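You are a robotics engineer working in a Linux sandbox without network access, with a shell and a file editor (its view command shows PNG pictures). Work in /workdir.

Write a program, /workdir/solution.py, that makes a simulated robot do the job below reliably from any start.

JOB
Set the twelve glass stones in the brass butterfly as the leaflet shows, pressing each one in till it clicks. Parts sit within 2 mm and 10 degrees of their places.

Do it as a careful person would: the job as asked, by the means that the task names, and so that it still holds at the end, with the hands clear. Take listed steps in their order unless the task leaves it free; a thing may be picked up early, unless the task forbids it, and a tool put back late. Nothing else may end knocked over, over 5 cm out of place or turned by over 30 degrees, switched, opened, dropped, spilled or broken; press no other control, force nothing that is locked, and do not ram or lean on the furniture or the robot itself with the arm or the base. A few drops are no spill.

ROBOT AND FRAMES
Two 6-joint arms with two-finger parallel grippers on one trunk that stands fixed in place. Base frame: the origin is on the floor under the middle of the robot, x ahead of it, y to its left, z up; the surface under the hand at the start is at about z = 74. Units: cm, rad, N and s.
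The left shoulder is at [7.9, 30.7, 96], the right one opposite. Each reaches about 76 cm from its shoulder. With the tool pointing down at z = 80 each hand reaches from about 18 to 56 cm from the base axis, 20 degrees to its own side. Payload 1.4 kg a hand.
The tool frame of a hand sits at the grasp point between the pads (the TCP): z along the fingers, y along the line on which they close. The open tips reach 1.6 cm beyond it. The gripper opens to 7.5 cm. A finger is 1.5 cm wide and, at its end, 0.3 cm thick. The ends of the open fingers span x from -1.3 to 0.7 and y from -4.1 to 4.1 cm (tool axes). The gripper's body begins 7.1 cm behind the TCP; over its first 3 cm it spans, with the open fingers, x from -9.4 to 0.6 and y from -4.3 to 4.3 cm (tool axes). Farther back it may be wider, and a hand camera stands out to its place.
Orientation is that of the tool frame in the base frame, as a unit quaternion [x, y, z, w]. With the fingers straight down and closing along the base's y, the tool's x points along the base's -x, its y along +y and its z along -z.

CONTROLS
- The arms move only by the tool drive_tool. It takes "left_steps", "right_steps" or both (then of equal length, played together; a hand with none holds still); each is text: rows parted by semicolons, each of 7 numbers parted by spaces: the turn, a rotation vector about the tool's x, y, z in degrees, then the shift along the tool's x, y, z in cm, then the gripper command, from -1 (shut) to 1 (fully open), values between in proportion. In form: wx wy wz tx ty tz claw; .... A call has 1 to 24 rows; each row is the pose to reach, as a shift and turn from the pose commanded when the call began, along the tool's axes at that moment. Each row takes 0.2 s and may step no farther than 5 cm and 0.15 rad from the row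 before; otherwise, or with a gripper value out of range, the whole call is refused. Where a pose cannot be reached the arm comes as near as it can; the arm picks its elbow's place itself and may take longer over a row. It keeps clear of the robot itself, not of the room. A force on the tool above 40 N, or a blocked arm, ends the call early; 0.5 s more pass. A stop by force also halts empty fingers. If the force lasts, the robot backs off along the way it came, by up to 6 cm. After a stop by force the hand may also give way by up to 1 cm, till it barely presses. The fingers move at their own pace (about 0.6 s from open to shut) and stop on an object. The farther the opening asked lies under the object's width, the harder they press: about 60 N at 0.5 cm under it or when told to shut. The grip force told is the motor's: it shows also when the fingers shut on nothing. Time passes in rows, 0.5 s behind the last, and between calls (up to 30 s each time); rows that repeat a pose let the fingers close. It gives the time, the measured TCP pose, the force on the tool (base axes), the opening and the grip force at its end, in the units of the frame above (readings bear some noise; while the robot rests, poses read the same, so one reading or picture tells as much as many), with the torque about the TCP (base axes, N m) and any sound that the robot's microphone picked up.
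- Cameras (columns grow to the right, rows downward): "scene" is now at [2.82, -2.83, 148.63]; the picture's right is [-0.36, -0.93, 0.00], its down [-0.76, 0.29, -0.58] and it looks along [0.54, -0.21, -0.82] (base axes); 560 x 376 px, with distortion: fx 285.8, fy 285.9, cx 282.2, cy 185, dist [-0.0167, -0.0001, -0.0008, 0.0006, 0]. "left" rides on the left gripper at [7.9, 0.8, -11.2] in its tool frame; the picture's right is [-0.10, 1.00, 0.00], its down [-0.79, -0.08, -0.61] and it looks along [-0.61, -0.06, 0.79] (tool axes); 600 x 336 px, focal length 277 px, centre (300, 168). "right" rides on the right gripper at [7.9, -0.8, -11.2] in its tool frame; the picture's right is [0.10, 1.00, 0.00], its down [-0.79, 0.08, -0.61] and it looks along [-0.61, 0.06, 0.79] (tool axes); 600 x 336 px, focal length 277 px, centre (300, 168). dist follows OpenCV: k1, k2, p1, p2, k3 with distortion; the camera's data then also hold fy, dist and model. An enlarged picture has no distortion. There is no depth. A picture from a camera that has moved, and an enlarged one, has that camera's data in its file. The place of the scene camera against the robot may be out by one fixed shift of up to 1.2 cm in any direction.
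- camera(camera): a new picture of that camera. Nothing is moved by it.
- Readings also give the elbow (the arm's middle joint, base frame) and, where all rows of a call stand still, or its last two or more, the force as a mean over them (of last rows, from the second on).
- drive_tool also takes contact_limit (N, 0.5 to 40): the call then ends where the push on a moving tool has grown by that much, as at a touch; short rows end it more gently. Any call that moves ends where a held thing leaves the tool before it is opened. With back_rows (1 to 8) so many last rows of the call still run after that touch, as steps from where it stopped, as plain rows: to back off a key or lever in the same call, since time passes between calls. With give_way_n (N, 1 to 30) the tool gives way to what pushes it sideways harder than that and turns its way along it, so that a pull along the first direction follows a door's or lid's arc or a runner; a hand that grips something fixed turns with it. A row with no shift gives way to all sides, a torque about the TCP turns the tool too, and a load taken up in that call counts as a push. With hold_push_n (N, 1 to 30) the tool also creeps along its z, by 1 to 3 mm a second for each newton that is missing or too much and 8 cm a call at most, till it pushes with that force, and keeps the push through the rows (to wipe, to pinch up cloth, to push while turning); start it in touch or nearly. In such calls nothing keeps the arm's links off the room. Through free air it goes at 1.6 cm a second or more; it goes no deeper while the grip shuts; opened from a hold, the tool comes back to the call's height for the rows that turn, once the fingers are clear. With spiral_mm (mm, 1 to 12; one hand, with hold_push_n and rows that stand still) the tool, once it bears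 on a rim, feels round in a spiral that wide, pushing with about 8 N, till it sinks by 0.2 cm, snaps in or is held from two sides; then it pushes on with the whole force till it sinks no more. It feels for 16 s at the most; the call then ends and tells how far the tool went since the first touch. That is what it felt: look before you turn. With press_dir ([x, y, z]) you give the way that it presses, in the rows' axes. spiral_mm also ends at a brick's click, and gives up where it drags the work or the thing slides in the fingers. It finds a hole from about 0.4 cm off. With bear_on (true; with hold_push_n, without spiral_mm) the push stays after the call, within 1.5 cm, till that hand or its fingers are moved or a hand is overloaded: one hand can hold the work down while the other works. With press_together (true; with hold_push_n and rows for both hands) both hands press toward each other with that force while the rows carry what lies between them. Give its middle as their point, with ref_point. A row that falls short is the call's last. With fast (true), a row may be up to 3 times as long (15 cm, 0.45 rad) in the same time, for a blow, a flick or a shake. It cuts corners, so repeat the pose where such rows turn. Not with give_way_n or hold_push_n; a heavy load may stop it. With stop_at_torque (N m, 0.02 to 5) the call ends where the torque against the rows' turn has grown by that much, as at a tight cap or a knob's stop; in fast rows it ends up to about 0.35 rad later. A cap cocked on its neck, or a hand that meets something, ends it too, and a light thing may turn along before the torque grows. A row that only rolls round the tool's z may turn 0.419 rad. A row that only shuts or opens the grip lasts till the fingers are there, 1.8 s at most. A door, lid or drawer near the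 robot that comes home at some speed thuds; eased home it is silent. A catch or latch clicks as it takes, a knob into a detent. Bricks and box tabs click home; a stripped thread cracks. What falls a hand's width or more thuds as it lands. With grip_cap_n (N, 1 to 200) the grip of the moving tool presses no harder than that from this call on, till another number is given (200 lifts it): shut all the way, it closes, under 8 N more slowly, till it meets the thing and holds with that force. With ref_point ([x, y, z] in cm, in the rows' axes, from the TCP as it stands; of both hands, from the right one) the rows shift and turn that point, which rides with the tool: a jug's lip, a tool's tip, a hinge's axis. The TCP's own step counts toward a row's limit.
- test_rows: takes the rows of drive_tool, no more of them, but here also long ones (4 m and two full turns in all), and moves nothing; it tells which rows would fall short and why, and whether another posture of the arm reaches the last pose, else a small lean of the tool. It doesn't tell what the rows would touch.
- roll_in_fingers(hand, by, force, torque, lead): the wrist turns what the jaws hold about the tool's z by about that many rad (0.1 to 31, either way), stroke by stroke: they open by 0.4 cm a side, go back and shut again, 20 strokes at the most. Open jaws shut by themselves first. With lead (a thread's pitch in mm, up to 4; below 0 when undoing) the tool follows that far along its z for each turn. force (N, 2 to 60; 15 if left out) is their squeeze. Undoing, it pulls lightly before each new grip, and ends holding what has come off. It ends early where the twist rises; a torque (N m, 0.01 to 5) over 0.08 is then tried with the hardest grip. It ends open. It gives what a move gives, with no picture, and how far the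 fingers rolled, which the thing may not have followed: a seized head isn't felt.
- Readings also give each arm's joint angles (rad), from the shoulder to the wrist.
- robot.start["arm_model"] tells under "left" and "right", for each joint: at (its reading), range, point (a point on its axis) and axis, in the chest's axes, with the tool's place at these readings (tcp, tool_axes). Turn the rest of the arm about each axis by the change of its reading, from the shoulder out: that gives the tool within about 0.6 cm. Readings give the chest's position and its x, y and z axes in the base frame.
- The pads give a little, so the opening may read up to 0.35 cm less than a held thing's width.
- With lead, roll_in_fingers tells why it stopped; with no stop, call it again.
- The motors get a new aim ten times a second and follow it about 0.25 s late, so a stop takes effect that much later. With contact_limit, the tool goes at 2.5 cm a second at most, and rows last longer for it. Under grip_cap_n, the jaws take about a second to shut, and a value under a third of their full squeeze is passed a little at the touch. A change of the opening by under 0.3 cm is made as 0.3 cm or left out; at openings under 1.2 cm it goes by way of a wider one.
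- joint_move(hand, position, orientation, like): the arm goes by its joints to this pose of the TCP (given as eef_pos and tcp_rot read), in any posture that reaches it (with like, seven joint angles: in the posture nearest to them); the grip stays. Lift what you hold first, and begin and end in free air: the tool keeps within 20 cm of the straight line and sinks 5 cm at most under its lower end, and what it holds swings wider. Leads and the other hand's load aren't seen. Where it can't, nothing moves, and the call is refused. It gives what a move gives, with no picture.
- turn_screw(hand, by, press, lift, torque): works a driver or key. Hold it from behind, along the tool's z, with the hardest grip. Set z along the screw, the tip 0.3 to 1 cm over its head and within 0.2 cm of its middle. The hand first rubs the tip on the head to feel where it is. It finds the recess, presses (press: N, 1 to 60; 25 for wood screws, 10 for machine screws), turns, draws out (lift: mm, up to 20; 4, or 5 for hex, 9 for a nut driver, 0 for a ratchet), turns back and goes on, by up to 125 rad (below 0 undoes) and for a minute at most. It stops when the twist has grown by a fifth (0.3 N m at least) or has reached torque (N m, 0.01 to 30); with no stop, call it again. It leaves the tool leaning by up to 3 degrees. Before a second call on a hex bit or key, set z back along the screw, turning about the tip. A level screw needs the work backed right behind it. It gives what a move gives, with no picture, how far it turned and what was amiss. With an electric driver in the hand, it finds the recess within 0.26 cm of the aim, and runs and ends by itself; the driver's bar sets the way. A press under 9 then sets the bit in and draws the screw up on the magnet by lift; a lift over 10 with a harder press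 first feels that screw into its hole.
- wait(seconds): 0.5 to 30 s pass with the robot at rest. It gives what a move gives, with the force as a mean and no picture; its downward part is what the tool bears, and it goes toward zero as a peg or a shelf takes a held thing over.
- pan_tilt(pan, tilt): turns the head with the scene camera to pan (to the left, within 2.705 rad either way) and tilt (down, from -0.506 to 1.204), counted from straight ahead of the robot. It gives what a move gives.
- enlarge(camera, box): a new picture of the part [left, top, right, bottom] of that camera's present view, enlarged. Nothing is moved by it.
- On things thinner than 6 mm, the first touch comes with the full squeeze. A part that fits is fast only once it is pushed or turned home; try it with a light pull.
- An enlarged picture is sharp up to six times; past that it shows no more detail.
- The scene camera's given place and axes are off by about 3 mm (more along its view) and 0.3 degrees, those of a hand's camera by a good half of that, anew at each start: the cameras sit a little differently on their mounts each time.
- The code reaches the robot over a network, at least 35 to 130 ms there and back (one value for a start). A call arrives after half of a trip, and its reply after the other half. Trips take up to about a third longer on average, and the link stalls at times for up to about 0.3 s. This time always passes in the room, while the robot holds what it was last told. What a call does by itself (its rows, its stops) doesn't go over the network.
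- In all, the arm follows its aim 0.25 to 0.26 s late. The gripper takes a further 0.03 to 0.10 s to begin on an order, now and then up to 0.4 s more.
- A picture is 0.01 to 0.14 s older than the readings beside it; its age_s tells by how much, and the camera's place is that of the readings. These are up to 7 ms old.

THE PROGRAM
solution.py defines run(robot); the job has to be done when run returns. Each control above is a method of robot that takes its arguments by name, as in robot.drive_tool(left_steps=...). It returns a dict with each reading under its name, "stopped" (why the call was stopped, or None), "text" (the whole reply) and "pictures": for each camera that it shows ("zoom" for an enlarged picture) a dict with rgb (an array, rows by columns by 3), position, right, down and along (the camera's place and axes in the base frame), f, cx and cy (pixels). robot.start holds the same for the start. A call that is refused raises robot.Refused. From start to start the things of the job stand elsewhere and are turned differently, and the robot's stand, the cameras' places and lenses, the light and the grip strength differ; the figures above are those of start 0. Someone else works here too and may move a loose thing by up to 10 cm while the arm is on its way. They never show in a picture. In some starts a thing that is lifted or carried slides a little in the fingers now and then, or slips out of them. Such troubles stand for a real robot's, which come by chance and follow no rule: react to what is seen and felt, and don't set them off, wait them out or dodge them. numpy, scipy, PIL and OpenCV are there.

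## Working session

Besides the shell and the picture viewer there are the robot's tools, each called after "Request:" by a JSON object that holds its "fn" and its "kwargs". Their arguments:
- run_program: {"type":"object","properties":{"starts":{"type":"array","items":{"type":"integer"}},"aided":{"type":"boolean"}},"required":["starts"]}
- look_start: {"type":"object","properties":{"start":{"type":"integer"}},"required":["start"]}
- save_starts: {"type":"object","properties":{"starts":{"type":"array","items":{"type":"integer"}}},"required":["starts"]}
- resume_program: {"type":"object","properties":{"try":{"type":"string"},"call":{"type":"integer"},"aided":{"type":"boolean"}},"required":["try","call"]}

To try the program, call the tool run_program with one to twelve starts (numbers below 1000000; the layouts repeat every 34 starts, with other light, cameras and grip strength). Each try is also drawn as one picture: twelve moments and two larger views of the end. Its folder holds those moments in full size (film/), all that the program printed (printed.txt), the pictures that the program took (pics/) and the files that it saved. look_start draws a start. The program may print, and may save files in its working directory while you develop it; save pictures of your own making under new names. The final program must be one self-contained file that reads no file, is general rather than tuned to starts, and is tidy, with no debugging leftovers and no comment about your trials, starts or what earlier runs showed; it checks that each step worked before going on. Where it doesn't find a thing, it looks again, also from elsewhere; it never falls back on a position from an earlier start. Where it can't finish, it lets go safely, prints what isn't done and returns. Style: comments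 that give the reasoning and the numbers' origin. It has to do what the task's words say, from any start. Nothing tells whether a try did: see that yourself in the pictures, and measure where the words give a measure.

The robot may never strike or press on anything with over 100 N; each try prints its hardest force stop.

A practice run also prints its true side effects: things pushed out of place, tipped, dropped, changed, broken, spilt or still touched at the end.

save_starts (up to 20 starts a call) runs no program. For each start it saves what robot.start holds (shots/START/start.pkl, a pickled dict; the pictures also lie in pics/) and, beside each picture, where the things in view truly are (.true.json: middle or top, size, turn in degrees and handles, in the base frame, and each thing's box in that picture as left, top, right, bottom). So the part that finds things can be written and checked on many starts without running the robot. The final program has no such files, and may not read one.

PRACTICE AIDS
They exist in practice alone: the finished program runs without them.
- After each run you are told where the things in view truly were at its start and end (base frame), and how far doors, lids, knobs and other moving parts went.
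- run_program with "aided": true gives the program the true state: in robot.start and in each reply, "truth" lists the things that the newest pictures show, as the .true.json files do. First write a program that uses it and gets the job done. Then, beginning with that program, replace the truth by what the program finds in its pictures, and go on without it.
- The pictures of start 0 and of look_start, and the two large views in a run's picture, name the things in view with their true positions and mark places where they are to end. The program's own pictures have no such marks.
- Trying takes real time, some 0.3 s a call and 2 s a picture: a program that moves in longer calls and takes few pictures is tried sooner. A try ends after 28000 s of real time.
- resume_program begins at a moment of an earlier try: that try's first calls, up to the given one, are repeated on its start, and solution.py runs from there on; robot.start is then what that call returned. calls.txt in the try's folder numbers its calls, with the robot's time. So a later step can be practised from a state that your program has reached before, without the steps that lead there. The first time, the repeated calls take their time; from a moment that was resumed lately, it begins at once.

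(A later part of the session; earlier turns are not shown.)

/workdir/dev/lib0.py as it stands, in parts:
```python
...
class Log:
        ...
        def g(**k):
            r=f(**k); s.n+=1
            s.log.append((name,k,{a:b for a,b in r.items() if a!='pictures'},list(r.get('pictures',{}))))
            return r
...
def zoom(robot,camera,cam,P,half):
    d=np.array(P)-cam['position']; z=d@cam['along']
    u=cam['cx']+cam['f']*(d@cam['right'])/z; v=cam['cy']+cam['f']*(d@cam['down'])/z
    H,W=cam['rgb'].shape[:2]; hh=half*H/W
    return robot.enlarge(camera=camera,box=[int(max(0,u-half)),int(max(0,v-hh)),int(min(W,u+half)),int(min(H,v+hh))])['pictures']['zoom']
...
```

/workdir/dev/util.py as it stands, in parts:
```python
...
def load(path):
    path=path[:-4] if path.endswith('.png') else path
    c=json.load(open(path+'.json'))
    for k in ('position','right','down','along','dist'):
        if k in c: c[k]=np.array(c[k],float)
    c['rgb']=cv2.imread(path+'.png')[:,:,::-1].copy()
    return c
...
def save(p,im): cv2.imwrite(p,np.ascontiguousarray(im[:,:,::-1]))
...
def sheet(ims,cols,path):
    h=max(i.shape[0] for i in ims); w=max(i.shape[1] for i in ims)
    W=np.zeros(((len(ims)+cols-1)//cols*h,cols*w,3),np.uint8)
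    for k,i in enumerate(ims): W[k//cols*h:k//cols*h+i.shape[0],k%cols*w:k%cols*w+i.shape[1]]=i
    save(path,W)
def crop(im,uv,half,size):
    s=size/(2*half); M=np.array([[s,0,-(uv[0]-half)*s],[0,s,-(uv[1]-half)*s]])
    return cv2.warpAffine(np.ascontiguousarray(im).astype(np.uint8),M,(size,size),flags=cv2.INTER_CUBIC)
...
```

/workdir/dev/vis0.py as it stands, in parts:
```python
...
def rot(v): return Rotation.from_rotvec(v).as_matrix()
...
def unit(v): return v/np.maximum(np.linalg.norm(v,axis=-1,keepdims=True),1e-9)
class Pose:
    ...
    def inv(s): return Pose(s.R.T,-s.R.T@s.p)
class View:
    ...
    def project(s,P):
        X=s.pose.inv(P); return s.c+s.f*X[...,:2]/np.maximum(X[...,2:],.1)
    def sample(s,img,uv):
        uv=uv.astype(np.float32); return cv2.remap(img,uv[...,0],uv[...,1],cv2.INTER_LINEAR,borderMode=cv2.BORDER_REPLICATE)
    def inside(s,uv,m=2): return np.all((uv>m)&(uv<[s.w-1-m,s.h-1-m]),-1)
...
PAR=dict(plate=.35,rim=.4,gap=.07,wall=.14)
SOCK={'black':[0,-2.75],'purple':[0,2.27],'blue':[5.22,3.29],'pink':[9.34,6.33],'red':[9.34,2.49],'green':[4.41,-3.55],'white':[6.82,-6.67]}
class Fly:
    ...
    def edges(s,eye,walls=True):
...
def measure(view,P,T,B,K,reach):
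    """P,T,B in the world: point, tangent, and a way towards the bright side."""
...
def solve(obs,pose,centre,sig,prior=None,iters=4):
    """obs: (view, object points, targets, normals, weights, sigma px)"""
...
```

```bash
cd /workdir; cat dev/util.py; cat dev/vis0.py; cat dev/t1.py
```

```text
import numpy as np, cv2, json, pickle, glob
from scipy.spatial.transform import Rotation as Rot
np.set_printoptions(precision=3,suppress=True,linewidth=170)
def load(path):
    path=path[:-4] if path.endswith('.png') else path
    c=json.load(open(path+'.json'))
    for k in ('position','right','down','along','dist'):
        if k in c: c[k]=np.array(c[k],float)
    c['rgb']=cv2.imread(path+'.png')[:,:,::-1].copy()
    return c
def proj(c,P):
    d=np.asarray(P)-c['position']; z=d@c['along']
    return np.stack([c['cx']+c['f']*(d@c['right'])/z,c['cy']+c['f']*(d@c['down'])/z],-1)
def save(p,im): cv2.imwrite(p,np.ascontiguousarray(im[:,:,::-1]))
KINDS=['black','purple','blue','pink','red','green','white']
def kind(t): return [k for k in KINDS if k in t['name']][0]
def dataset(tag,runs=None):
    out=[]
    for d in runs or sorted(glob.glob('runs/008_start*')):
        idx,T=pickle.load(open(d+'/idx.pkl','rb')); L=pickle.load(open(d+'/log.pkl','rb'))
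        files=sorted(f for f in glob.glob(d+'/pics/*.png') if '/000_' not in f)
        calls=[i+1 for i,l in enumerate(L) if l[3]]
        m=dict(zip(calls,files))
        out+=[(m[n],t) for k,n,t in idx if k==tag]
    return out
def sheet(ims,cols,path):
    h=max(i.shape[0] for i in ims); w=max(i.shape[1] for i in ims)
    W=np.zeros(((len(ims)+cols-1)//cols*h,cols*w,3),np.uint8)
    for k,i in enumerate(ims): W[k//cols*h:k//cols*h+i.shape[0],k%cols*w:k%cols*w+i.shape[1]]=i
    save(path,W)
def crop(im,uv,half,size):
    s=size/(2*half); M=np.array([[s,0,-(uv[0]-half)*s],[0,s,-(uv[1]-half)*s]])
    return cv2.warpAffine(np.ascontiguousarray(im).astype(np.uint8),M,(size,size),flags=cv2.INTER_CUBIC)
def text(im,t,y=12,c=(255,255,0)):
    cv2.putText(im,t,(2,y),0,.42,(0,0,0),3); cv2.putText(im,t,(2,y),0,.42,c,1); return im
import numpy as np, cv2
from scipy.spatial.transform import Rotation
from scipy.interpolate import CubicSpline
UP=np.array([0,0,1.])
def rot(v): return Rotation.from_rotvec(v).as_matrix()
def rotvec(R): return Rotation.from_matrix(R).as_rotvec()
def Rz(a): return rot([0,0,a])
def unit(v): return v/np.maximum(np.linalg.norm(v,axis=-1,keepdims=True),1e-9)
class Pose:
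    def __init__(s,R=np.eye(3),p=(0,0,0)): s.R=np.array(R,float); s.p=np.array(p,float)
    def __matmul__(s,o): return Pose(s.R@o.R,s.R@o.p+s.p)
    def __call__(s,P): return np.asarray(P)@s.R.T+s.p
    @property
    def inv(s): return Pose(s.R.T,-s.R.T@s.p)
class View:
    def __init__(s,pic):
        s.rgb=np.asarray(pic['rgb'],np.float32); u,_,v=np.linalg.svd(np.stack([pic['right'],pic['down'],pic['along']],1))
        s.pose=Pose(u@v,pic['position']); s.f=pic['f']; s.c=np.array([pic['cx'],pic['cy']])-.5
        s.h,s.w=s.rgb.shape[:2]
    def project(s,P):
        X=s.pose.inv(P); return s.c+s.f*X[...,:2]/np.maximum(X[...,2:],.1)
    def sample(s,img,uv):
        uv=uv.astype(np.float32); return cv2.remap(img,uv[...,0],uv[...,1],cv2.INTER_LINEAR,borderMode=cv2.BORDER_REPLICATE)
    def inside(s,uv,m=2): return np.all((uv>m)&(uv<[s.w-1-m,s.h-1-m]),-1)
def brassness(rgb):
    m=np.minimum(rgb[...,0],rgb[...,1]); return (m-rgb[...,2])/(m+15)
def polygon(n,a,b):
    t=2*np.pi*np.arange(n)/n
    return np.c_[a*np.cos(t),b*np.sin(t)]
def rect(a,b): return np.array([[a,-b],[a,b],[-a,b],[-a,-b]])
def normals(P):
    d=unit(np.roll(P,-1,0)-P); return np.c_[d[:,1],-d[:,0]]
def grow(P,d):
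    n=normals(P); m=np.roll(n,1,0); return P+d*(n+m)/(1+np.sum(n*m,1,keepdims=True))
PLAN={'black':rect(.65,1.7),'purple':polygon(16,.8,1.3),'blue':polygon(16,1.4,1.4),'pink':rect(.9,.9),'red':polygon(16,.9,.9),'green':polygon(6,1.25,1.25),'white':polygon(16,.7,.7)}
PAR=dict(plate=.35,rim=.4,gap=.07,wall=.14)
SOCK={'black':[0,-2.75],'purple':[0,2.27],'blue':[5.22,3.29],'pink':[9.34,6.33],'red':[9.34,2.49],'green':[4.41,-3.55],'white':[6.82,-6.67]}
class Fly:
    def __init__(s,half,sock,par,step=.25):
        s.par=par
        O=np.r_[half,half[-2:0:-1]*[-1,1],half[:1]]; t=np.r_[0,np.cumsum(np.linalg.norm(np.diff(O,axis=0),axis=1))]
        n=400; sp=CubicSpline(t,O,bc_type='periodic'); tt=np.arange(n)*t[-1]/n
        s.O=sp(tt); d=unit(sp(tt,1)); s.On=np.c_[d[:,1],-d[:,0]]
        s.walls=[]; 
        for k,(x,y) in sock.items():
            for sx in ([1] if k in('black','purple') else [-1,1]):
                I=grow(PLAN[k],par['gap']+par.get('g'+k,0))+[sx*x,y]; Q=grow(I,par['wall']); N=normals(I)
                m=int(np.ceil(24/len(I))); f=((np.arange(m)+.5)/m)[None,:,None]
                on=lambda P:(P[:,None]*(1-f)+np.roll(P,-1,0)[:,None]*f).reshape(-1,2)
                s.walls.append((k,sx,on(I),on(Q),np.repeat(N,m,0),N,np.sum(N*I,1)))
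    def edges(s,eye,walls=True):
        z0,z1=s.par['plate'],s.par['plate']+s.par['rim']
        near=np.sum((eye[:2]-s.O)*s.On,1)>0
        P=[np.c_[s.O,np.where(near,0,z0)]]; N=[s.On]; B=[np.c_[-s.On,0*near]]; K=[np.zeros(len(near),int)]; ok=[np.ones(len(near),bool)]
        for i,(k,sx,I,Q,n,Np,h) in enumerate(s.walls if walls else []):
            near=np.sum((eye[:2]-Q)*n,1)>0; X=np.where(near[:,None],Q,I); o=np.ones(len(X))
            up=X+(eye[:2]-X)*(z1-z0)/(eye[2]-z0); free=near|np.all(up@Np.T<h-.03,1)
            tall=np.abs(np.sum((up-X)*n,1))>.05
            for z,sg,v in ((z1,1,tall),(z0,-1,free&tall)):
                P.append(np.c_[X,z*o]); N.append(n); B.append(np.c_[0*n,sg*o]); K.append((i+1)*o.astype(int)); ok.append(v)
        P,N,B,K,ok=map(np.concatenate,(P,N,B,K,ok))
        return P,np.c_[-N[:,1],N[:,0],0*N[:,0]],B,K,ok
def measure(view,P,T,B,K,reach):
    """P,T,B in the world: point, tangent, and a way towards the bright side."""
    uv=view.project(P); t=unit(view.project(P+.01*T)-uv); n=np.c_[-t[:,1],t[:,0]]
    n*=np.where(np.sum((view.project(P+.01*B)-uv)*n,1)<0,-1,1)[:,None]
    depth=view.pose.inv(P)[:,2]; scale=view.f/np.maximum(depth,1)
    r=np.maximum(reach*scale,2.5); step=r/10; s=np.arange(-15,16)
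    g=uv[:,None]+(s*step[:,None])[...,None]*n[:,None]
    w=np.maximum(1,.06*scale)[:,None,None]*t[:,None]
    prof=sum(view.sample(view.rgb,g+k*w) for k in (-1,-.5,0,.5,1))/5
    Y=brassness(prof); G=np.log(prof[...,1]+15)
    F=np.where(K[:,None]==0,np.clip(Y,.1,.65)/.55,2*G)
    D=(F[:,4:]+F[:,3:-1]-F[:,1:-3]-F[:,:-4])/2
    lo,hi=Y[:,:-4],Y[:,4:]
    good=np.where(K[:,None]==0,(hi>.35)&(prof[:,:-4].min(-1)>.3*prof[:,4:,1]),np.minimum(lo,hi)>.35)
    mid=D[:,1:-1]; peak=(mid>=D[:,2:])&(mid>D[:,:-2])&good[:,1:-1]
    sc=np.where(peak,np.minimum(mid,.6+.1*mid)*np.exp(-.5*(s[3:-3]/9.)**2),0); j=sc.argmax(1); i=np.arange(len(j))
    a,b,c=D[i,j],D[i,j+1],D[i,j+2]; off=(s[3:-3][j]+.5*(a-c)/np.minimum(a-2*b+c,-1e-6))*step
    ok=(sc[i,j]>.08)&view.inside(uv+off[:,None]*n,3)&(depth>3)
    return uv+off[:,None]*n,n,np.minimum(b/.4,1)*ok,scale
def solve(obs,pose,centre,sig,prior=None,iters=4):
    """obs: (view, object points, targets, normals, weights, sigma px)"""
    for it in range(iters):
        H=np.zeros((6,6)); g=np.zeros(6); c=pose(centre); tot=0
        for view,P,tg,n,w,sg in obs:
            X=pose(P); Xc=view.pose.inv(X); r=np.sum((tg-view.project(X))*n,1)
            a=(view.f/Xc[:,2:]*np.c_[n,-np.sum(n*Xc[:,:2],1)/Xc[:,2]])@view.pose.R.T
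            J=np.c_[np.cross(X-c,a),a]; e=1/(1+(r/sg)**2); W=w*e**(1 if it<1 else 2)/sg**2
            H+=J.T@(J*W[:,None]); g+=J.T@(W*r); tot+=np.sum(w*e)
        if prior is not None:
            d=np.r_[rotvec(prior.R@pose.R.T),prior(centre)-c]; H+=np.diag(1/sig**2); g+=d/sig**2
        x=np.linalg.solve(H+1e-6*np.eye(6),g); Rn=rot(x[:3]); pose=Pose(Rn@pose.R,Rn@(pose.p-c)+c+x[3:])
    return pose,tot,H
def fit_fly(fly,views,pose,reaches,sig,centre=np.zeros(3)):
    prior=pose
    for reach in reaches:
        obs=[]; extra=[]
        for v in views:
            P,T,B,K,ok=fly.edges(pose.inv(v.pose.p),reach<.3)
            idx=np.flatnonzero(ok&v.inside(v.project(pose(P)),-20)); P,T,B,K=P[idx],T[idx],B[idx],K[idx]
            if len(P)==0: continue
            tg,n,w,scale=measure(v,pose(P),T@pose.R.T,B@pose.R.T,K,reach)
            obs.append((v,P,tg,n,w,np.maximum(.45*reach*scale,.7))); extra.append(idx)
        pose,tot,H=solve(obs,pose,centre,sig,prior)
    return pose,tot,H,obs,extra
import sys; sys.path.insert(0,'dev')
from util import *
from vis0 import *
half=np.load('dev/outline0.npy'); half[0,0]=half[-1,0]=0
fly=Fly(half,SOCK,PAR)
fs=sorted(f for f in glob.glob('runs/006_start11/pics/*.png') if '/000_' not in f)[3:]
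groups=[]
for f in fs:
    if 'zoom' in f: groups[-1].append(f)
    else: groups.append([f])
T0=Pose(Rz(np.radians(-93)),[56.2,-18.3,74]); ims=[]; res=[]
for g in groups:
    V=[View(load(f)) for f in g]; sig=np.r_[[.1]*3,[1.]*3]
    T,tot,H,obs,_=fit_fly(fly,V[:1],T0,[1.5,1,.7,.5,.3,.2],sig)
    T,tot,H,obs,_=fit_fly(fly,V,T,[.2,.12,.08],sig)
    res.append((g,T.R,T.p)); print(g[0][-13:],int(tot),np.degrees(rotvec(T0.R@T.R.T)).round(1),(T0.p-T.p).round(2),end=' | ')
    v,P,tg,n,w,sg=obs[min(1,len(obs)-1)]; im=v.rgb.astype(np.uint8).copy()
    for u,ww in zip(v.project(T(P)),w): cv2.circle(im,tuple((u*16).astype(int)),20,(0,0,255) if ww>.2 else (255,0,0),-1,cv2.LINE_AA,4)
    ims.append(im)
pickle.dump(res,open('dev/poses6.pkl','wb')); sheet(ims[:9],3,'v/a.png')
```

View /workdir/start0/pics/000_scene.png

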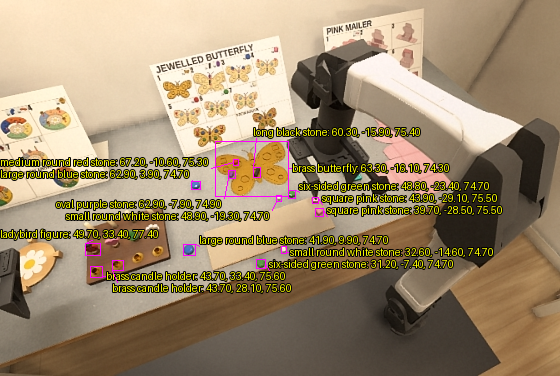

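```bash
cd /workdir; cat dev/e2.py; echo ------; cat dev/e3.py; echo -----; cat dev/e5.py; ls runs/008_start3/pics | head -80; cat shots/0/pics/000_scene.true.json | head -c 2500
```

```text
def run(robot):
    robot=Log(robot)
    A=Arm(robot,'right'); L=Arm(robot,'left')
    L.cmd(tool_rot(0.),[28,42,98])
    A.cmd(tool_rot(0.),[36,-8,90],width=3)
    R=tool_rot(-np.pi/2,np.radians(52)); print(ik('left',R,np.array([36,4,92.])))
    L.cmd(R,[36,20,92]); L.cmd(R,[36,4,92]); print(L.err())
    r=robot.camera(camera='left'); cam=r['pictures']['left']
    zoom(robot,'left',cam,A.p,50); zoom(robot,'left',cam,A.p+[2,0,4],150)
    L.cmd(R,[36,20,92]); L.cmd(tool_rot(0.),[28,42,98])
    robot.pan_tilt(pan=-.3,tilt=1.0)
    A.cmd(tool_rot(0.),[30,-25,92],width=5)
    r=robot.camera(camera='scene'); scam=r['pictures']['scene']; T=r['truth']
    S=np.array(near(T,'blue',[40,-5])['centre'])
    R=tool_rot(.5,np.radians(20)); tip=np.array([-.3,0,1.6])
    A.cmd(R,S-R@tip+[0,0,6]);A.cmd(R,S-R@tip+[0,0,2.0])
    r=robot.camera(camera='right'); cam=r['pictures']['right']
    im=cam['rgb'].astype(int); m=(im[...,2]>1.4*im[...,0])&(im[...,2]>60)
    n,lab,st,ce=cv2.connectedComponentsWithStats(m.astype(np.uint8))
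    k=1+np.argmax(st[1:,4]); u,v=ce[k]+.5
    d=cam['along']+cam['right']*(u-cam['cx'])/cam['f']+cam['down']*(v-cam['cy'])/cam['f']
    S2=cam['position']+d*(S[2]-cam['position'][2])/d[2]; print('S',S,S2)
    settle(A,R,S2-R@tip+[0,0,1.0])
    r=A.cmd(A.Rc,A.pc-[0,0,3.5],step=.3,contact_limit=5); print(extra(r),A.p+A.R@tip,A.F)
    z=A.p[2]; hand_zoom(robot,A)
    p=S2-R@tip; p[2]=z+.55
    settle(A,R,p); print(A.p-p); hand_zoom(robot,A)
    r=A.cmd(A.Rc,A.pc,width=0,hold=5); print(extra(r),A.width,r['right_finger_force']); r=hand_zoom(robot,A); print(show(near(r['truth'],'blue',S)),A.p+A.R@tip)
    A.cmd(A.Rc,A.pc+[0,0,3]); r=hand_zoom(robot,A); t=near(r['truth'],'blue',S); print(show(t),A.p+A.R@tip)
    G=sock(T,'blue',1); G[2]=76.0
    A.go(R,A.p+G+[0,0,2]-t['centre'])
    for i in range(5):
        r=zoom2=robot.camera(camera='right'); t=near(r['truth'],'blue',G); print(i,show(t),G)
        A.go(R,A.p+G-t['centre'])
    r=hand_zoom(robot,A); print(show(near(r['truth'],'blue',G)))
    zoom(robot,'scene',scam,G,40)
    r=A.rows([(A.Rc,A.pc,A.grip)]*4,hold_push_n=20,spiral_mm=4,press_dir=list(map(float,A.Rc.T@-UP))); print(extra(r),r['time_s'],A.F,A.p)
    A.Rc,A.pc=A.R.copy(),A.p.copy()
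    r=hand_zoom(robot,A); print(show(near(r['truth'],'blue',G)),show(near(r['truth'],'butterfly',G)))
    zoom(robot,'scene',scam,G,40)
    A.cmd(A.Rc,A.pc,width=4,hold=3); A.cmd(A.Rc,A.pc+[0,0,3]);r=hand_zoom(robot,A); print(show(near(r['truth'],'blue',G)))
    zoom(robot,'scene',scam,G,40)
    robot.save()
------
def run(robot):
    robot=Log(robot)
    A=Arm(robot,'right'); L=Arm(robot,'left')
    L.cmd(tool_rot(0.),[28,42,98]); A.cmd(tool_rot(0.),[28,-48,98],width=0.5)
    b=near(robot.start['truth'],'butterfly',[0,0]); c=np.array(b['centre'])
    robot.pan_tilt(pan=float(np.arctan2(c[1],c[0])),tilt=1.0)
    cam=robot.camera(camera='scene')['pictures']['scene']
    for d in ([0,5,0],[0,-5,0]): zoom(robot,'scene',cam,c+d,45)
    rng=np.random.default_rng(1); cmds=[]
    for arm,n in ((A,36),(L,14)):
        k=0
        while k<n:
            h=rng.uniform(-1.5,1.5)+(-.6 if arm is L else .2); l=np.radians(rng.uniform(-20,40))
            R=tool_rot(h,l); look=R@np.array([-.5,0,.87]); 
            P=c+[rng.uniform(-7,3),rng.uniform(-8,8),0]-look*rng.uniform(4,12 if arm is A else 35)
            p=P-R@[0,0,1.6]; q=ik(arm.side,R,p)
            if q is None or q[2]<.7 or abs(q[5])>1.9 or abs(q[3])>1.45 or P[2]<77.5 or (arm is L and P[2]<84): continue
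            arm.cmd(arm.Rc,arm.pc+[0,0,max(0,84-arm.pc[2])]); arm.cmd(R,p); k+=1
            cmds.append((robot.n,R,p))
            robot.camera(camera=arm.side)
            if arm is A:
                robot.enlarge(camera=arm.side,box=[50,30,300,170+60]); robot.enlarge(camera=arm.side,box=[300,30,550,170+60])
        arm.cmd(arm.Rc,arm.pc+[0,0,6]); arm.cmd(tool_rot(0.),[28,-48 if arm is A else 42,98])
    R=tool_rot(.2,.3); p=c+[-3,0,6]; A.cmd(R,p); q0=ik('right',R,p)
    for j,amp in enumerate([.004,.004,.004,.006,.006,.01]):
        for m in [1,2,3,4,5,4,3,2,1,0,-1,-2,-3,-4,-3,-2,-1,0]:
            q=q0.copy(); q[j]+=m*amp; R,p=fk('right',q); A.cmd(R,p); cmds.append((robot.n,R,p))
    pickle.dump(cmds,open('cmds.pkl','wb'))
    robot.save()
-----
def run(robot):
    robot=Log(robot)
    A=Arm(robot,'right'); L=Arm(robot,'left')
    L.cmd(tool_rot(1.1),[18,55,98]); A.cmd(tool_rot(-1.1),[18,-55,98],width=5)
    robot.pan_tilt(pan=-.22,tilt=1.0)
    r=robot.camera(camera='scene'); cam=r['pictures']['scene']; T=r['truth']; idx=[]
    for x in (31,57):
        for y in (-38,-12,14): zoom(robot,'scene',cam,[x,y,74],cam['f']*.25); idx.append(('tile',robot.n,None))
    b=near(T,'butterfly',[0,0]); zoom(robot,'scene',cam,b['centre'],cam['f']*.19); idx.append(('fly',robot.n,b))
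    S=[t for t in T if 'stone' in t['name']]
    for t in S: zoom(robot,'scene',cam,t['centre'],46); idx.append(('scene',robot.n,t))
    rng=np.random.default_rng(int(b['centre'][0]*10))
    A.cmd(tool_rot(0),[30,-30,90])
    for t in S:
        P=np.array(t['centre'])
        if P[1]>6: continue
        for k in range(50):
            h=np.arctan2(P[1]+30,P[0]-6)+rng.uniform(-.7,.7); R=tool_rot(h,np.radians(rng.uniform(0,20+k)))
            p=P-R@[0,0,1.6]+2.8*UP-1.5*R[:,2]+.8*R[:,0]; q=ik('right',R,p)
            if q is not None and q[2]>.6 and abs(q[3])<1.45 and q[2]<2.9: break
        else: continue
        A.cmd(A.Rc,A.pc+[0,0,3]); A.cmd(R,p+[0,0,3]); A.cmd(R,p)
        c=robot.camera(camera='right')['pictures']['right']; idx.append(('full',robot.n,t))
        zoom(robot,'right',c,P,75); idx.append(('hand',robot.n,t))
    A.cmd(A.Rc,A.pc+[0,0,6])
    pickle.dump((idx,T),open('idx.pkl','wb')); robot.save()
000_left.json
000_left.png
000_right.json
000_right.png
000_scene.json
000_scene.png
005_scene.json
005_scene.png
006_zoom.json
006_zoom.png
007_zoom.json
007_zoom.png
008_zoom.json
008_zoom.png
009_zoom.json
009_zoom.png
010_zoom.json
010_zoom.png
011_zoom.json
011_zoom.png
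012_zoom.json
012_zoom.png
013_zoom.json
013_zoom.png
014_zoom.json
014_zoom.png
015_zoom.json
015_zoom.png
016_zoom.json
016_zoom.png
017_zoom.json
017_zoom.png
018_zoom.json
018_zoom.png
019_zoom.json
019_zoom.png
020_zoom.json
020_zoom.png
021_zoom.json
021_zoom.png
022_zoom.json
022_zoom.png
023_zoom.json
023_zoom.png
029_right.json
029_right.png
030_zoom.json
030_zoom.png
035_right.json
035_right.png
036_zoom.json
036_zoom.png
041_right.json
041_right.png
042_zoom.json
042_zoom.png
046_right.json
046_right.png
047_zoom.json
047_zoom.png
052_right.json
052_right.png
053_zoom.json
053_zoom.png
058_right.json
058_right.png
059_zoom.json
059_zoom.png
063_right.json
063_right.png
064_zoom.json
064_zoom.png
069_right.json
069_right.png
070_zoom.json
070_zoom.png
075_right.json
075_right.png
076_zoom.json
076_zoom.png
{"time_s": 0.0, "things": [{"name": "brass butterfly", "centre": [63.3, -16.1, 74.3], "size": [24.3, 18.8, 0.8], "yaw": -91.0, "tilt": 0, "foot_top_z": [73.9, 74.8], "box": [215, 141, 288, 196]}, {"name": "oval purple stone", "centre": [62.9, -7.9, 74.9], "size": [1.6, 2.6, 1.4], "yaw": 46.0, "tilt": 13, "foot_top_z": [73.9, 76.0], "box": [228, 170, 235, 178]}, {"name": "long black stone", "centre": [60.3, -15.9, 75.4], "size": [1.3, 3.4, 1.4], "yaw": 51.0, "tilt": 0, "foot_top_z": [74.7, 76.1], "box": [253, 167, 260, 177]}, {"name": "large round blue stone", "centre": [41.9, 9.9, 74.7], "size": [2.8, 2.8, 1.4], "yaw": 93.0, "tilt": 0, "foot_top_z": [74.0, 75.4], "box": [183, 244, 195, 255]}, {"name": "large round blue stone", "centre": [62.9, 3.9, 74.7], "size": [2.8, 2.8, 1.4], "yaw": 162.0, "tilt": 0, "foot_top_z": [74.0, 75.4], "box": [191, 181, 200, 189]}, {"name": "square pink stone", "centre": [43.9, -29.1, 75.5], "size": [1.8, 1.8, 1.4], "yaw": -11.0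, "tilt": 0, "foot_top_z": [74.8, 76.2], "box": [312, 197, 318, 203]}, {"name": "square pink stone", "centre": [39.7, -28.5, 75.5], "size": [1.8, 1.8, 1.4], "yaw": 105.0, "tilt": 0, "foot_top_z": [74.8, 76.2], "box": [315, 208, 323, 216]}, {"name": "medium round red stone", "centre": [67.2, -10.6, 75.3], "size": [1.8, 1.8, 1.4], "yaw": 22.0, "tilt": 21, "foot_top_z": [74.3, 76.3], "box": [233, 159, 238, 165]}, {"name": "medium round red stone", "centre": [53.6, -37.5, 74.7], "size": [1.8, 1.8, 1.4], "yaw": 20.0, "tilt": 0, "foot_top_z": [74.0, 75.4]}, {"name": "six-sided green stone", "centre": [31.2, -7.4, 74.7], "size": [2.5, 2.2, 1.4], "yaw": -92.0, "tilt": 0, "foot_top_z": [74.0, 75.4], "box": [256, 259, 265, 268]}, {"name": "six-sided green stone", "centre": [48.8, -23.4, 74.7], "size": [2.5, 2.2, 1.4], "yaw": 99.0, "tilt": 0, "foot_top_z": [74.0, 75.4], "box": [288, 190, 295, 198]}, {"name": "small round white stone", "centre": [32.6, -14.6, 74.7], "size": [1.4, 1.4, 1.4], "yaw": -93.0, "tilt": 90, "foot_top_z": [73.9, 75.5], "box": [281, 246, 286, 253]}, {"name": "small round white stone", "centre": [48.9, -19.3, 74.7], "size": [1.4, 1.4, 1.4], "yaw": 40.0, "tilt": 0, "foot_top_z": [74.0, 75.4], "box": [276, 195, 281, 201]}, {"name": "brass candle holder", "centre": [43.7, 33.4, 75.6], "size": [2.8, 2.8, 2.4], "yaw": -90.0, "tilt": 0, "foot_top_z": [74.4, 76.8], "box": [90, 266, 102, 277]}, {"name": "brass candle holder", "centre": [43.7, 28.1, 75.6], "size": [2.8, 2.8, 2.4], "yaw": -90.0, "tilt"
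```

```bash
cd /workdir; ls runs/006_start11/pics/*.png | sed -n 4,30p | tr '\n' ' '; python3 - <<'E'
import sys; sys.path.insert(0,'dev')
from util import *
fs=sorted(f for f in glob.glob('runs/006_start11/pics/*zoom.png'))
ims=[load(f)['rgb'] for f in fs[2:10:2]]
print([i.shape for i in ims])
sheet(ims,2,'v/a.png')
E
```

```text
runs/006_start11/pics/005_scene.png runs/006_start11/pics/006_zoom.png runs/006_start11/pics/007_zoom.png runs/006_start11/pics/010_right.png runs/006_start11/pics/011_zoom.png runs/006_start11/pics/012_zoom.png runs/006_start11/pics/016_right.png runs/006_start11/pics/017_zoom.png runs/006_start11/pics/018_zoom.png runs/006_start11/pics/021_right.png runs/006_start11/pics/022_zoom.png runs/006_start11/pics/023_zoom.png runs/006_start11/pics/027_right.png runs/006_start11/pics/028_zoom.png runs/006_start11/pics/029_zoom.png runs/006_start11/pics/032_right.png runs/006_start11/pics/033_zoom.png runs/006_start11/pics/034_zoom.png runs/006_start11/pics/038_right.png runs/006_start11/pics/039_zoom.png runs/006_start11/pics/040_zoom.png runs/006_start11/pics/043_right.png runs/006_start11/pics/044_zoom.png runs/006_start11/pics/045_zoom.png runs/006_start11/pics/049_right.png runs/006_start11/pics/050_zoom.png runs/006_start11/pics/051_zoom.png [(336, 600, 3), (336, 600, 3), (336, 600, 3), (336, 600, 3)]
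```

View /workdir/v/a.png

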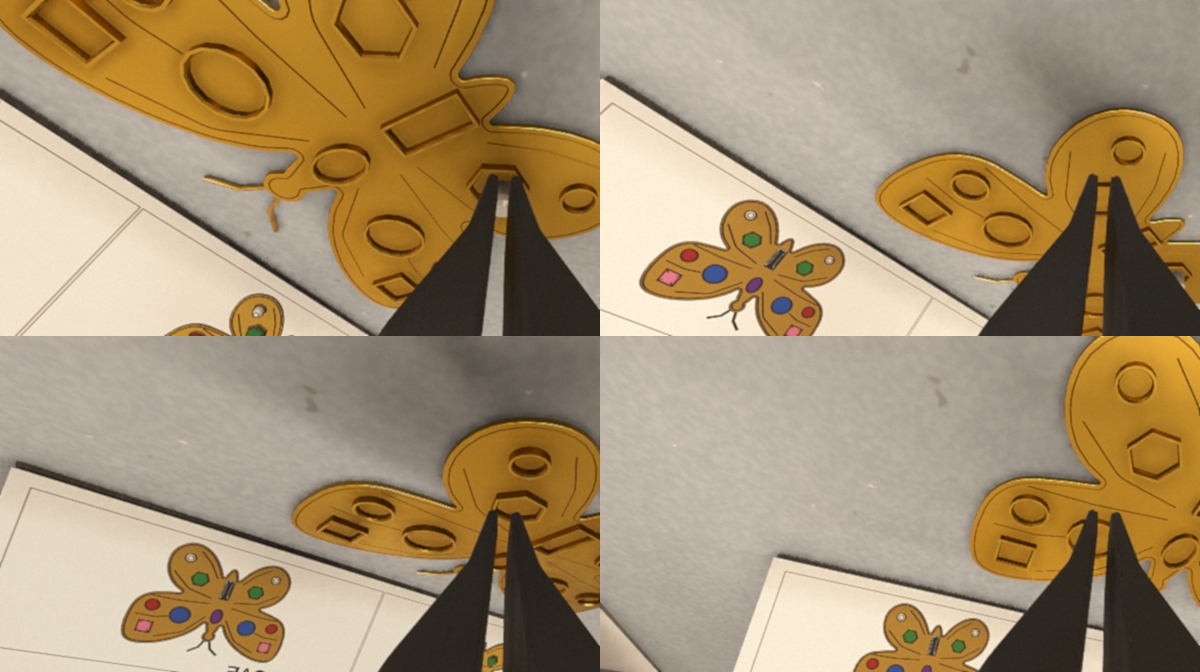

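```bash
cd /workdir; python3 - <<'E'
import sys; sys.path.insert(0,'dev')
from util import *
fs=sorted(f for f in glob.glob('runs/006_start11/pics/*zoom.png'))
a=load(fs[2])['rgb']; b=load(fs[6])['rgb']
ims=[crop(a,(470,100),70,560),crop(a,(250,120),70,560),crop(b,(380,170),80,560),crop(b,(520,130),70,560)]
sheet(ims,2,'v/a.png')
E
```

```text
(no output)
```

View /workdir/v/a.png

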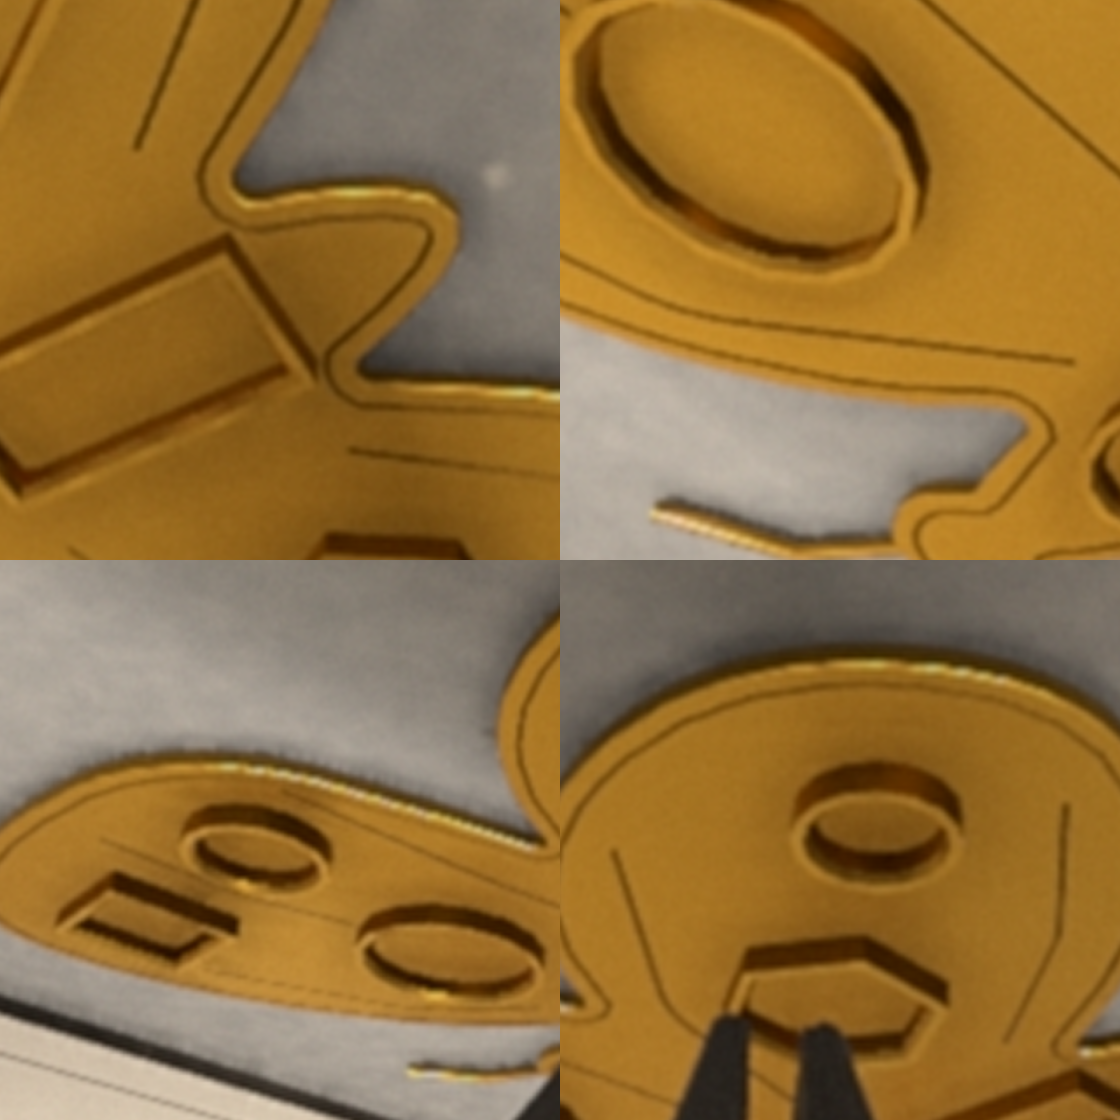

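```bash
cd /workdir; cat > dev/t2.py <<'E'
import sys; sys.path.insert(0,'dev')
from util import *
from vis0 import *
half=np.load('dev/outline0.npy'); half[0,0]=half[-1,0]=0
res=pickle.load(open('dev/poses6.pkl','rb'))[:36]
G=[[View(load(f)) for f in g[1:]] for g,_,_ in res]; poses=[Pose(R,p) for _,R,p in res]
names=[('black',1),('purple',1)]+[(k,i) for k in ('blue','pink','red','green','white') for i in (0,1)]
pn=['rim','gap','wall']
def build(x):
    s={k:list(v) for k,v in SOCK.items()}; p=dict(PAR)
    for (k,i),d in zip(names,x): s[k][i]+=d
    for k,d in zip(pn,x[len(names):]): p[k]+=d
    return Fly(half,s,p),s,p
x=np.zeros(len(names)+len(pn)); n=len(x)
for it in range(8):
    fly,s,p=build(x); dm=[build(x+.005*np.eye(n)[i])[0] for i in range(n)]
    N=n+6*len(G); H=np.zeros((N,N)); g=np.zeros(N); rs=[]
    for k,(V,T) in enumerate(zip(G,poses)):
        for v in V:
            eye=T.inv(v.pose.p); P,Tn,B,K,ok=fly.edges(eye)
            idx=np.flatnonzero(ok&(K>0)&v.inside(v.project(T(P)),3))
            if len(idx)<5: continue
            tg,nn,w,sc=measure(v,T(P[idx]),Tn[idx]@T.R.T,B[idx]@T.R.T,K[idx],.2 if it<3 else .1)
            X=T(P[idx]); Xc=v.pose.inv(X); r=np.sum((tg-v.project(X))*nn,1)
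            a=(v.f/Xc[:,2:]*np.c_[nn,-np.sum(nn*Xc[:,:2],1)/Xc[:,2]])@v.pose.R.T
            J=np.zeros((len(r),N)); J[:,n+6*k:n+6*k+6]=np.c_[np.cross(X-T.p,a),a]
            for i in range(n):
                d=(dm[i].edges(eye)[0]-P)[idx]/.005; d[np.abs(d).max(1)>4]=0
                J[:,i]=np.sum((d@T.R.T)*a,1)
            W=w/(1+(r/(2 if it<3 else 1))**2)**2; H+=J.T@(J*W[:,None]); g+=J.T@(W*r); rs+=list(r[w>.3])
    H+=np.eye(N)*20; H[4,4]+=1e6; H[0,0]+=1e6
    d=np.linalg.solve(H,g); x+=d[:n]
    poses=[Pose(rot(d[n+6*k:n+6*k+3])@T.R,T.p+d[n+6*k+3:n+6*k+6]) for k,T in enumerate(poses)]
    print(it,np.median(np.abs(rs)),len(rs),x)
fly,s,p=build(x); print(s,p)
S=40; gx,gy=np.meshgrid(np.arange(-13,13,1/S),np.arange(10,-10,-1/S)); P=np.stack([gx,gy,0*gx+p['plate']],-1)
acc=np.zeros(gx.shape+(3,)); ws=np.zeros(gx.shape)
for V,T in zip(G,poses):
    for v in V:
        X=T(P); uv=v.project(X); d=v.pose.p-X; r=np.linalg.norm(d,axis=-1); im=v.sample(v.rgb,uv)
        m=cv2.erode((v.inside(uv,3)).astype(np.uint8),np.ones((5,5)))
        dark=cv2.dilate(cv2.erode((im.max(-1)<70).astype(np.uint8),np.ones((25,25))),np.ones((45,45)))
        w=m*(1-dark)*(d[...,2]/r)**8/r**3; acc+=im*w[...,None]; ws+=w
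M=acc/(ws[...,None]+1e-14); save('v/a.png',M.astype(np.uint8)); np.save('dev/mosaic.npy',M.astype(np.float32))
pickle.dump(([g for g,_,_ in res],[(T.R,T.p) for T in poses],s,p),open('dev/ba1.pkl','wb'))
E
time python3 dev/t2.py
```

```text
0 0.5047426483274005 21780 [-0.    -0.004  0.004 -0.02  -0.    -0.049  0.002 -0.021  0.014 -0.002  0.015  0.003 -0.056 -0.006  0.012]
1 0.3558160423203615 21673 [-0.    -0.005  0.003 -0.023 -0.    -0.053  0.001 -0.026  0.015 -0.002  0.014  0.003 -0.073 -0.01   0.014]
2 0.3227970369563771 21636 [-0.    -0.005  0.002 -0.023 -0.001 -0.052 -0.    -0.026  0.014 -0.002  0.013  0.003 -0.082 -0.013  0.015]
3 0.3267398774623895 21470 [-0.    -0.002  0.002 -0.021 -0.001 -0.051  0.001 -0.023  0.014 -0.001  0.016  0.005 -0.088 -0.016  0.02 ]
4 0.2898144312202867 21403 [-0.     0.     0.002 -0.02  -0.001 -0.051  0.002 -0.022  0.015 -0.001  0.017  0.005 -0.092 -0.019  0.023]
5 0.27620433523590737 21386 [-0.     0.001  0.003 -0.019 -0.001 -0.05   0.003 -0.021  0.015 -0.001  0.018  0.005 -0.095 -0.022  0.025]
6 0.2670025528471584 21374 [-0.     0.002  0.003 -0.018 -0.001 -0.049  0.004 -0.02   0.015 -0.001  0.019  0.005 -0.099 -0.024  0.028]
7 0.26050098147242956 21342 [-0.     0.003  0.003 -0.017 -0.001 -0.048  0.004 -0.019  0.015 -0.001  0.019  0.005 -0.102 -0.026  0.03 ]
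{'black': [0, np.float64(-2.750033386466969)], 'purple': [0, np.float64(2.27305029311415)], 'blue': [np.float64(5.223355311425421), np.float64(3.273192525821558)], 'pink': [np.float64(9.33862615997492), np.float64(6.282333397725768)], 'red': [np.float64(9.344095712780113), np.float64(2.471294691945728)], 'green': [np.float64(4.42502389601759), np.float64(-3.5505560864789736)], 'white': [np.float64(6.839164599471593), np.float64(-6.664897592586522)]} {'plate': 0.35, 'rim': np.float64(0.2980015436837567), 'gap': np.float64(0.04365147323055288), 'wall': np.float64(0.16956473744130487)}
real	0m23.011s
user	0m32.469s
sys	0m0.952s
```

View /workdir/v/a.png

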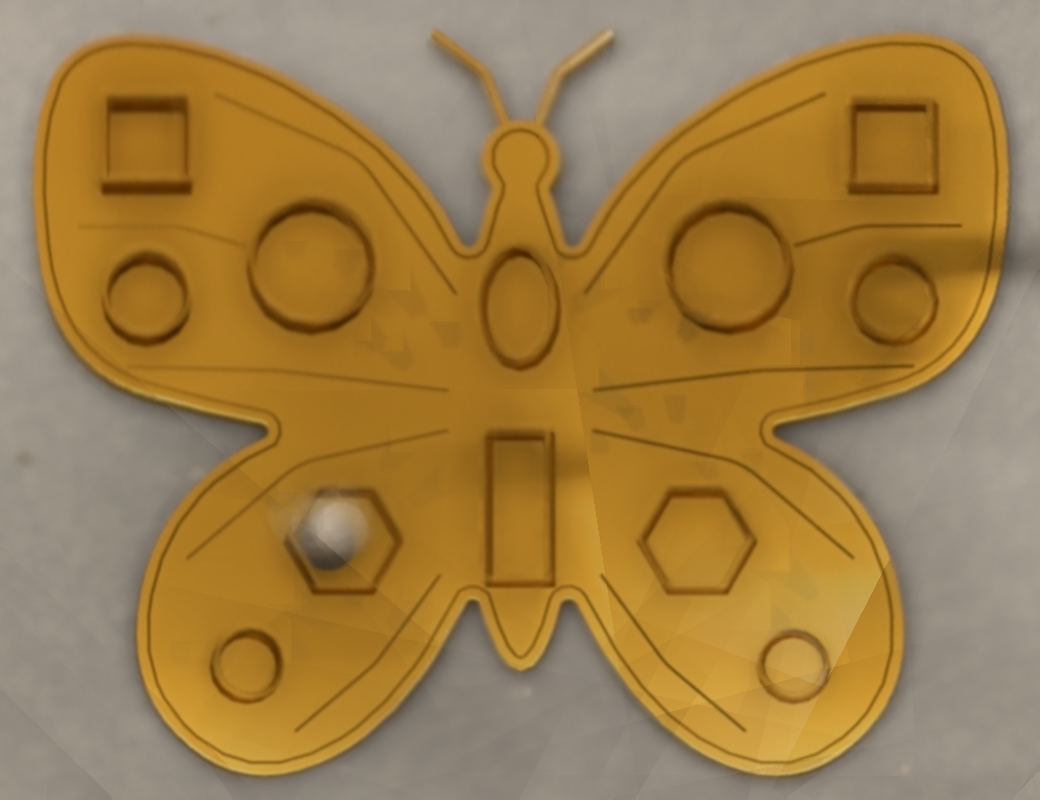

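```bash
cd /workdir; cat > dev/t3.py <<'E'
import sys; sys.path.insert(0,'dev')
from util import *
from vis0 import *
from scipy.optimize import least_squares
M=np.load('dev/mosaic.npy'); S=40
L=np.log(M[...,0]+5); Rg=cv2.GaussianBlur(L,(0,0),3)-cv2.GaussianBlur(L,(0,0),.8)
def samp(P):
    f=lambda x,y: cv2.remap(Rg,((x+13)*S).astype(np.float32),((10-y)*S).astype(np.float32),cv2.INTER_CUBIC)
    return f(P[...,0],P[...,1])+f(-P[...,0],P[...,1])
def snap(P,N,r):
    s=np.linspace(-r,r,81); v=samp(P[:,None]+s[None,:,None]*N[:,None]); j=v.argmax(1)
    return P+s[j][:,None]*N,v.max(1)
V=[[(1.6,2.65),(4.1,6.05),(7.65,7.65)],[(6.85,3.9),(8.5,4.35),(11.05,4.35)],[(1.85,.25),(6,.72),(9.85,.85)],[(1.85,-.78),(5.45,-1.6),(8.35,-3.95)],[(2,-4.35),(3.65,-6.65),(5.65,-8.3)]]
out=[]
for v in V:
    v=np.array(v); ls=[]
    for a,b in ((v[0],v[1]),(v[1],v[2])):
        d=unit(b-a); P=a+np.linspace(.12,.88,40)[:,None]*(b-a); Q,w=snap(P,np.tile([-d[1],d[0]],(40,1)),.12)
        c=Q.mean(0); d=np.linalg.svd(Q-c)[2][0]; ls.append((c,d))
    t=np.linalg.solve(np.c_[ls[0][1],-ls[1][1]],ls[1][0]-ls[0][0]); m=ls[0][0]+t[0]*ls[0][1]
    out.append([ls[0][0]+((v[0]-ls[0][0])@ls[0][1])*ls[0][1],m,ls[1][0]+((v[2]-ls[1][0])@ls[1][1])*ls[1][1]])
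out=np.round(out,2); print(out.tolist())
half=np.load('dev/outline0.npy'); half[0,0]=half[-1,0]=0
fly=Fly(half,SOCK,PAR); P=fly.O[:201]-.27*fly.On[:201]; Q,w=snap(P,fly.On[:201],.22)
from scipy.ndimage import gaussian_filter1d as gf
for it in range(3):
    Q=gf(Q,.8,axis=0,mode='nearest'); t=np.r_[0,np.cumsum(np.linalg.norm(np.diff(Q,axis=0),axis=1))]; tt=np.linspace(0,t[-1],600)
    Q=np.c_[np.interp(tt,t,Q[:,0]),np.interp(tt,t,Q[:,1])]; d=unit(np.gradient(gf(Q,2,axis=0,mode='nearest'),axis=0)); Q,w=snap(Q,np.c_[d[:,1],-d[:,0]],.1)
Q=gf(Q,1.,axis=0,mode='nearest'); Q[0,0]=Q[-1,0]=0
A=cv2.approxPolyDP(Q.astype(np.float32),.022,False)[:,0]; print(len(A)); print(np.round(A.astype(float),2).tolist())
pickle.dump((out,np.round(A.astype(float),2)),open('dev/lines.pkl','wb'))
im=cv2.resize(M.astype(np.uint8)[:,520:],None,fx=1.6,fy=1.6)
to=lambda P:((np.c_[P[:,0]*S,(10-P[:,1])*S]+.5)*1.6*16-8).astype(np.int32)
cv2.polylines(im,[to(A)]+[to(v) for v in out],False,(0,0,255),1,cv2.LINE_AA,4); save('v/a.png',im)
E
python3 dev/t3.py
```

```text
[[[1.6, 2.65], [4.02, 6.06], [7.64, 7.67]], [[6.86, 3.87], [8.54, 4.36], [11.05, 4.37]], [[1.85, 0.26], [5.99, 0.75], [9.85, 0.86]], [[1.85, -0.76], [5.53, -1.55], [8.34, -3.96]], [[2.0, -4.35], [3.62, -6.57], [5.66, -8.29]]]
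125
[[0.0, -6.39], [0.13, -6.35], [0.33, -6.08], [0.54, -5.61], [0.74, -5.03], [0.81, -4.99], [0.96, -5.14], [1.03, -5.17], [1.18, -5.07], [1.4, -5.13], [1.52, -4.99], [1.59, -4.96], [1.72, -5.06], [2.45, -6.34], [3.07, -7.17], [3.79, -7.9], [4.26, -8.28], [4.7, -8.57], [4.72, -8.64], [4.62, -8.83], [4.62, -8.9], [4.67, -8.96], [4.92, -9.06], [4.98, -9.02], [5.03, -8.81], [5.1, -8.78], [6.02, -9.04], [6.72, -9.06], [6.79, -9.09], [6.82, -9.3], [6.87, -9.36], [6.95, -9.36], [7.21, -9.3], [7.53, -9.18], [8.05, -8.87], [8.1, -8.81], [8.09, -8.74], [7.93, -8.59], [7.94, -8.52], [8.4, -8.11], [8.67, -7.77], [8.94, -7.34], [9.11, -6.94], [9.28, -6.19], [9.28, -5.33], [9.19, -4.73], [8.99, -4.07], [8.8, -3.59], [8.5, -3.06], [8.2, -2.64], [7.86, -2.26], [7.4, -1.87], [7.34, -1.89], [7.25, -2.05], [7.11, -2.07], [6.91, -1.93], [6.74, -1.92], [6.59, -1.72], [6.42, -1.65], [6.35, -1.6], [6.36, -1.53], [6.5, -1.37], [6.5, -1.31], [6.13, -1.06], [6.08, -0.9], [6.34, -0.82], [6.46, -0.69], [6.77, -0.56], [6.77, -0.48], [6.66, -0.28], [6.71, -0.22], [6.8, -0.18], [7.33, -0.08], [7.4, -0.11], [7.44, -0.18], [7.45, -0.38], [7.5, -0.42], [7.84, -0.36], [9.42, 0.07], [9.48, 0.12], [9.48, 0.2], [9.38, 0.4], [9.43, 0.47], [10.13, 0.82], [10.49, 1.07], [10.8, 1.37], [11.07, 1.71], [11.29, 2.08], [11.58, 2.79], [11.7, 3.29], [11.86, 4.58], [11.9, 5.61], [11.88, 6.21], [11.8, 6.81], [11.63, 7.56], [11.43, 8.04], [11.18, 8.39], [10.92, 8.61], [10.53, 8.79], [10.11, 8.89], [9.42, 8.91], [8.65, 8.83], [7.9, 8.65], [7.08, 8.39], [5.9, 7.86], [4.65, 7.09], [3.5, 6.19], [2.57, 5.18], [2.22, 4.68], [1.7, 3.79], [1.58, 3.67], [1.42, 3.6], [1.25, 3.58], [1.09, 3.62], [0.9, 3.79], [0.46, 5.1], [0.43, 5.26], [0.45, 5.43], [0.64, 5.82], [0.67, 5.99], [0.63, 6.32], [0.55, 6.47], [0.36, 6.65], [0.21, 6.72],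 [0.0, 6.74]]
```

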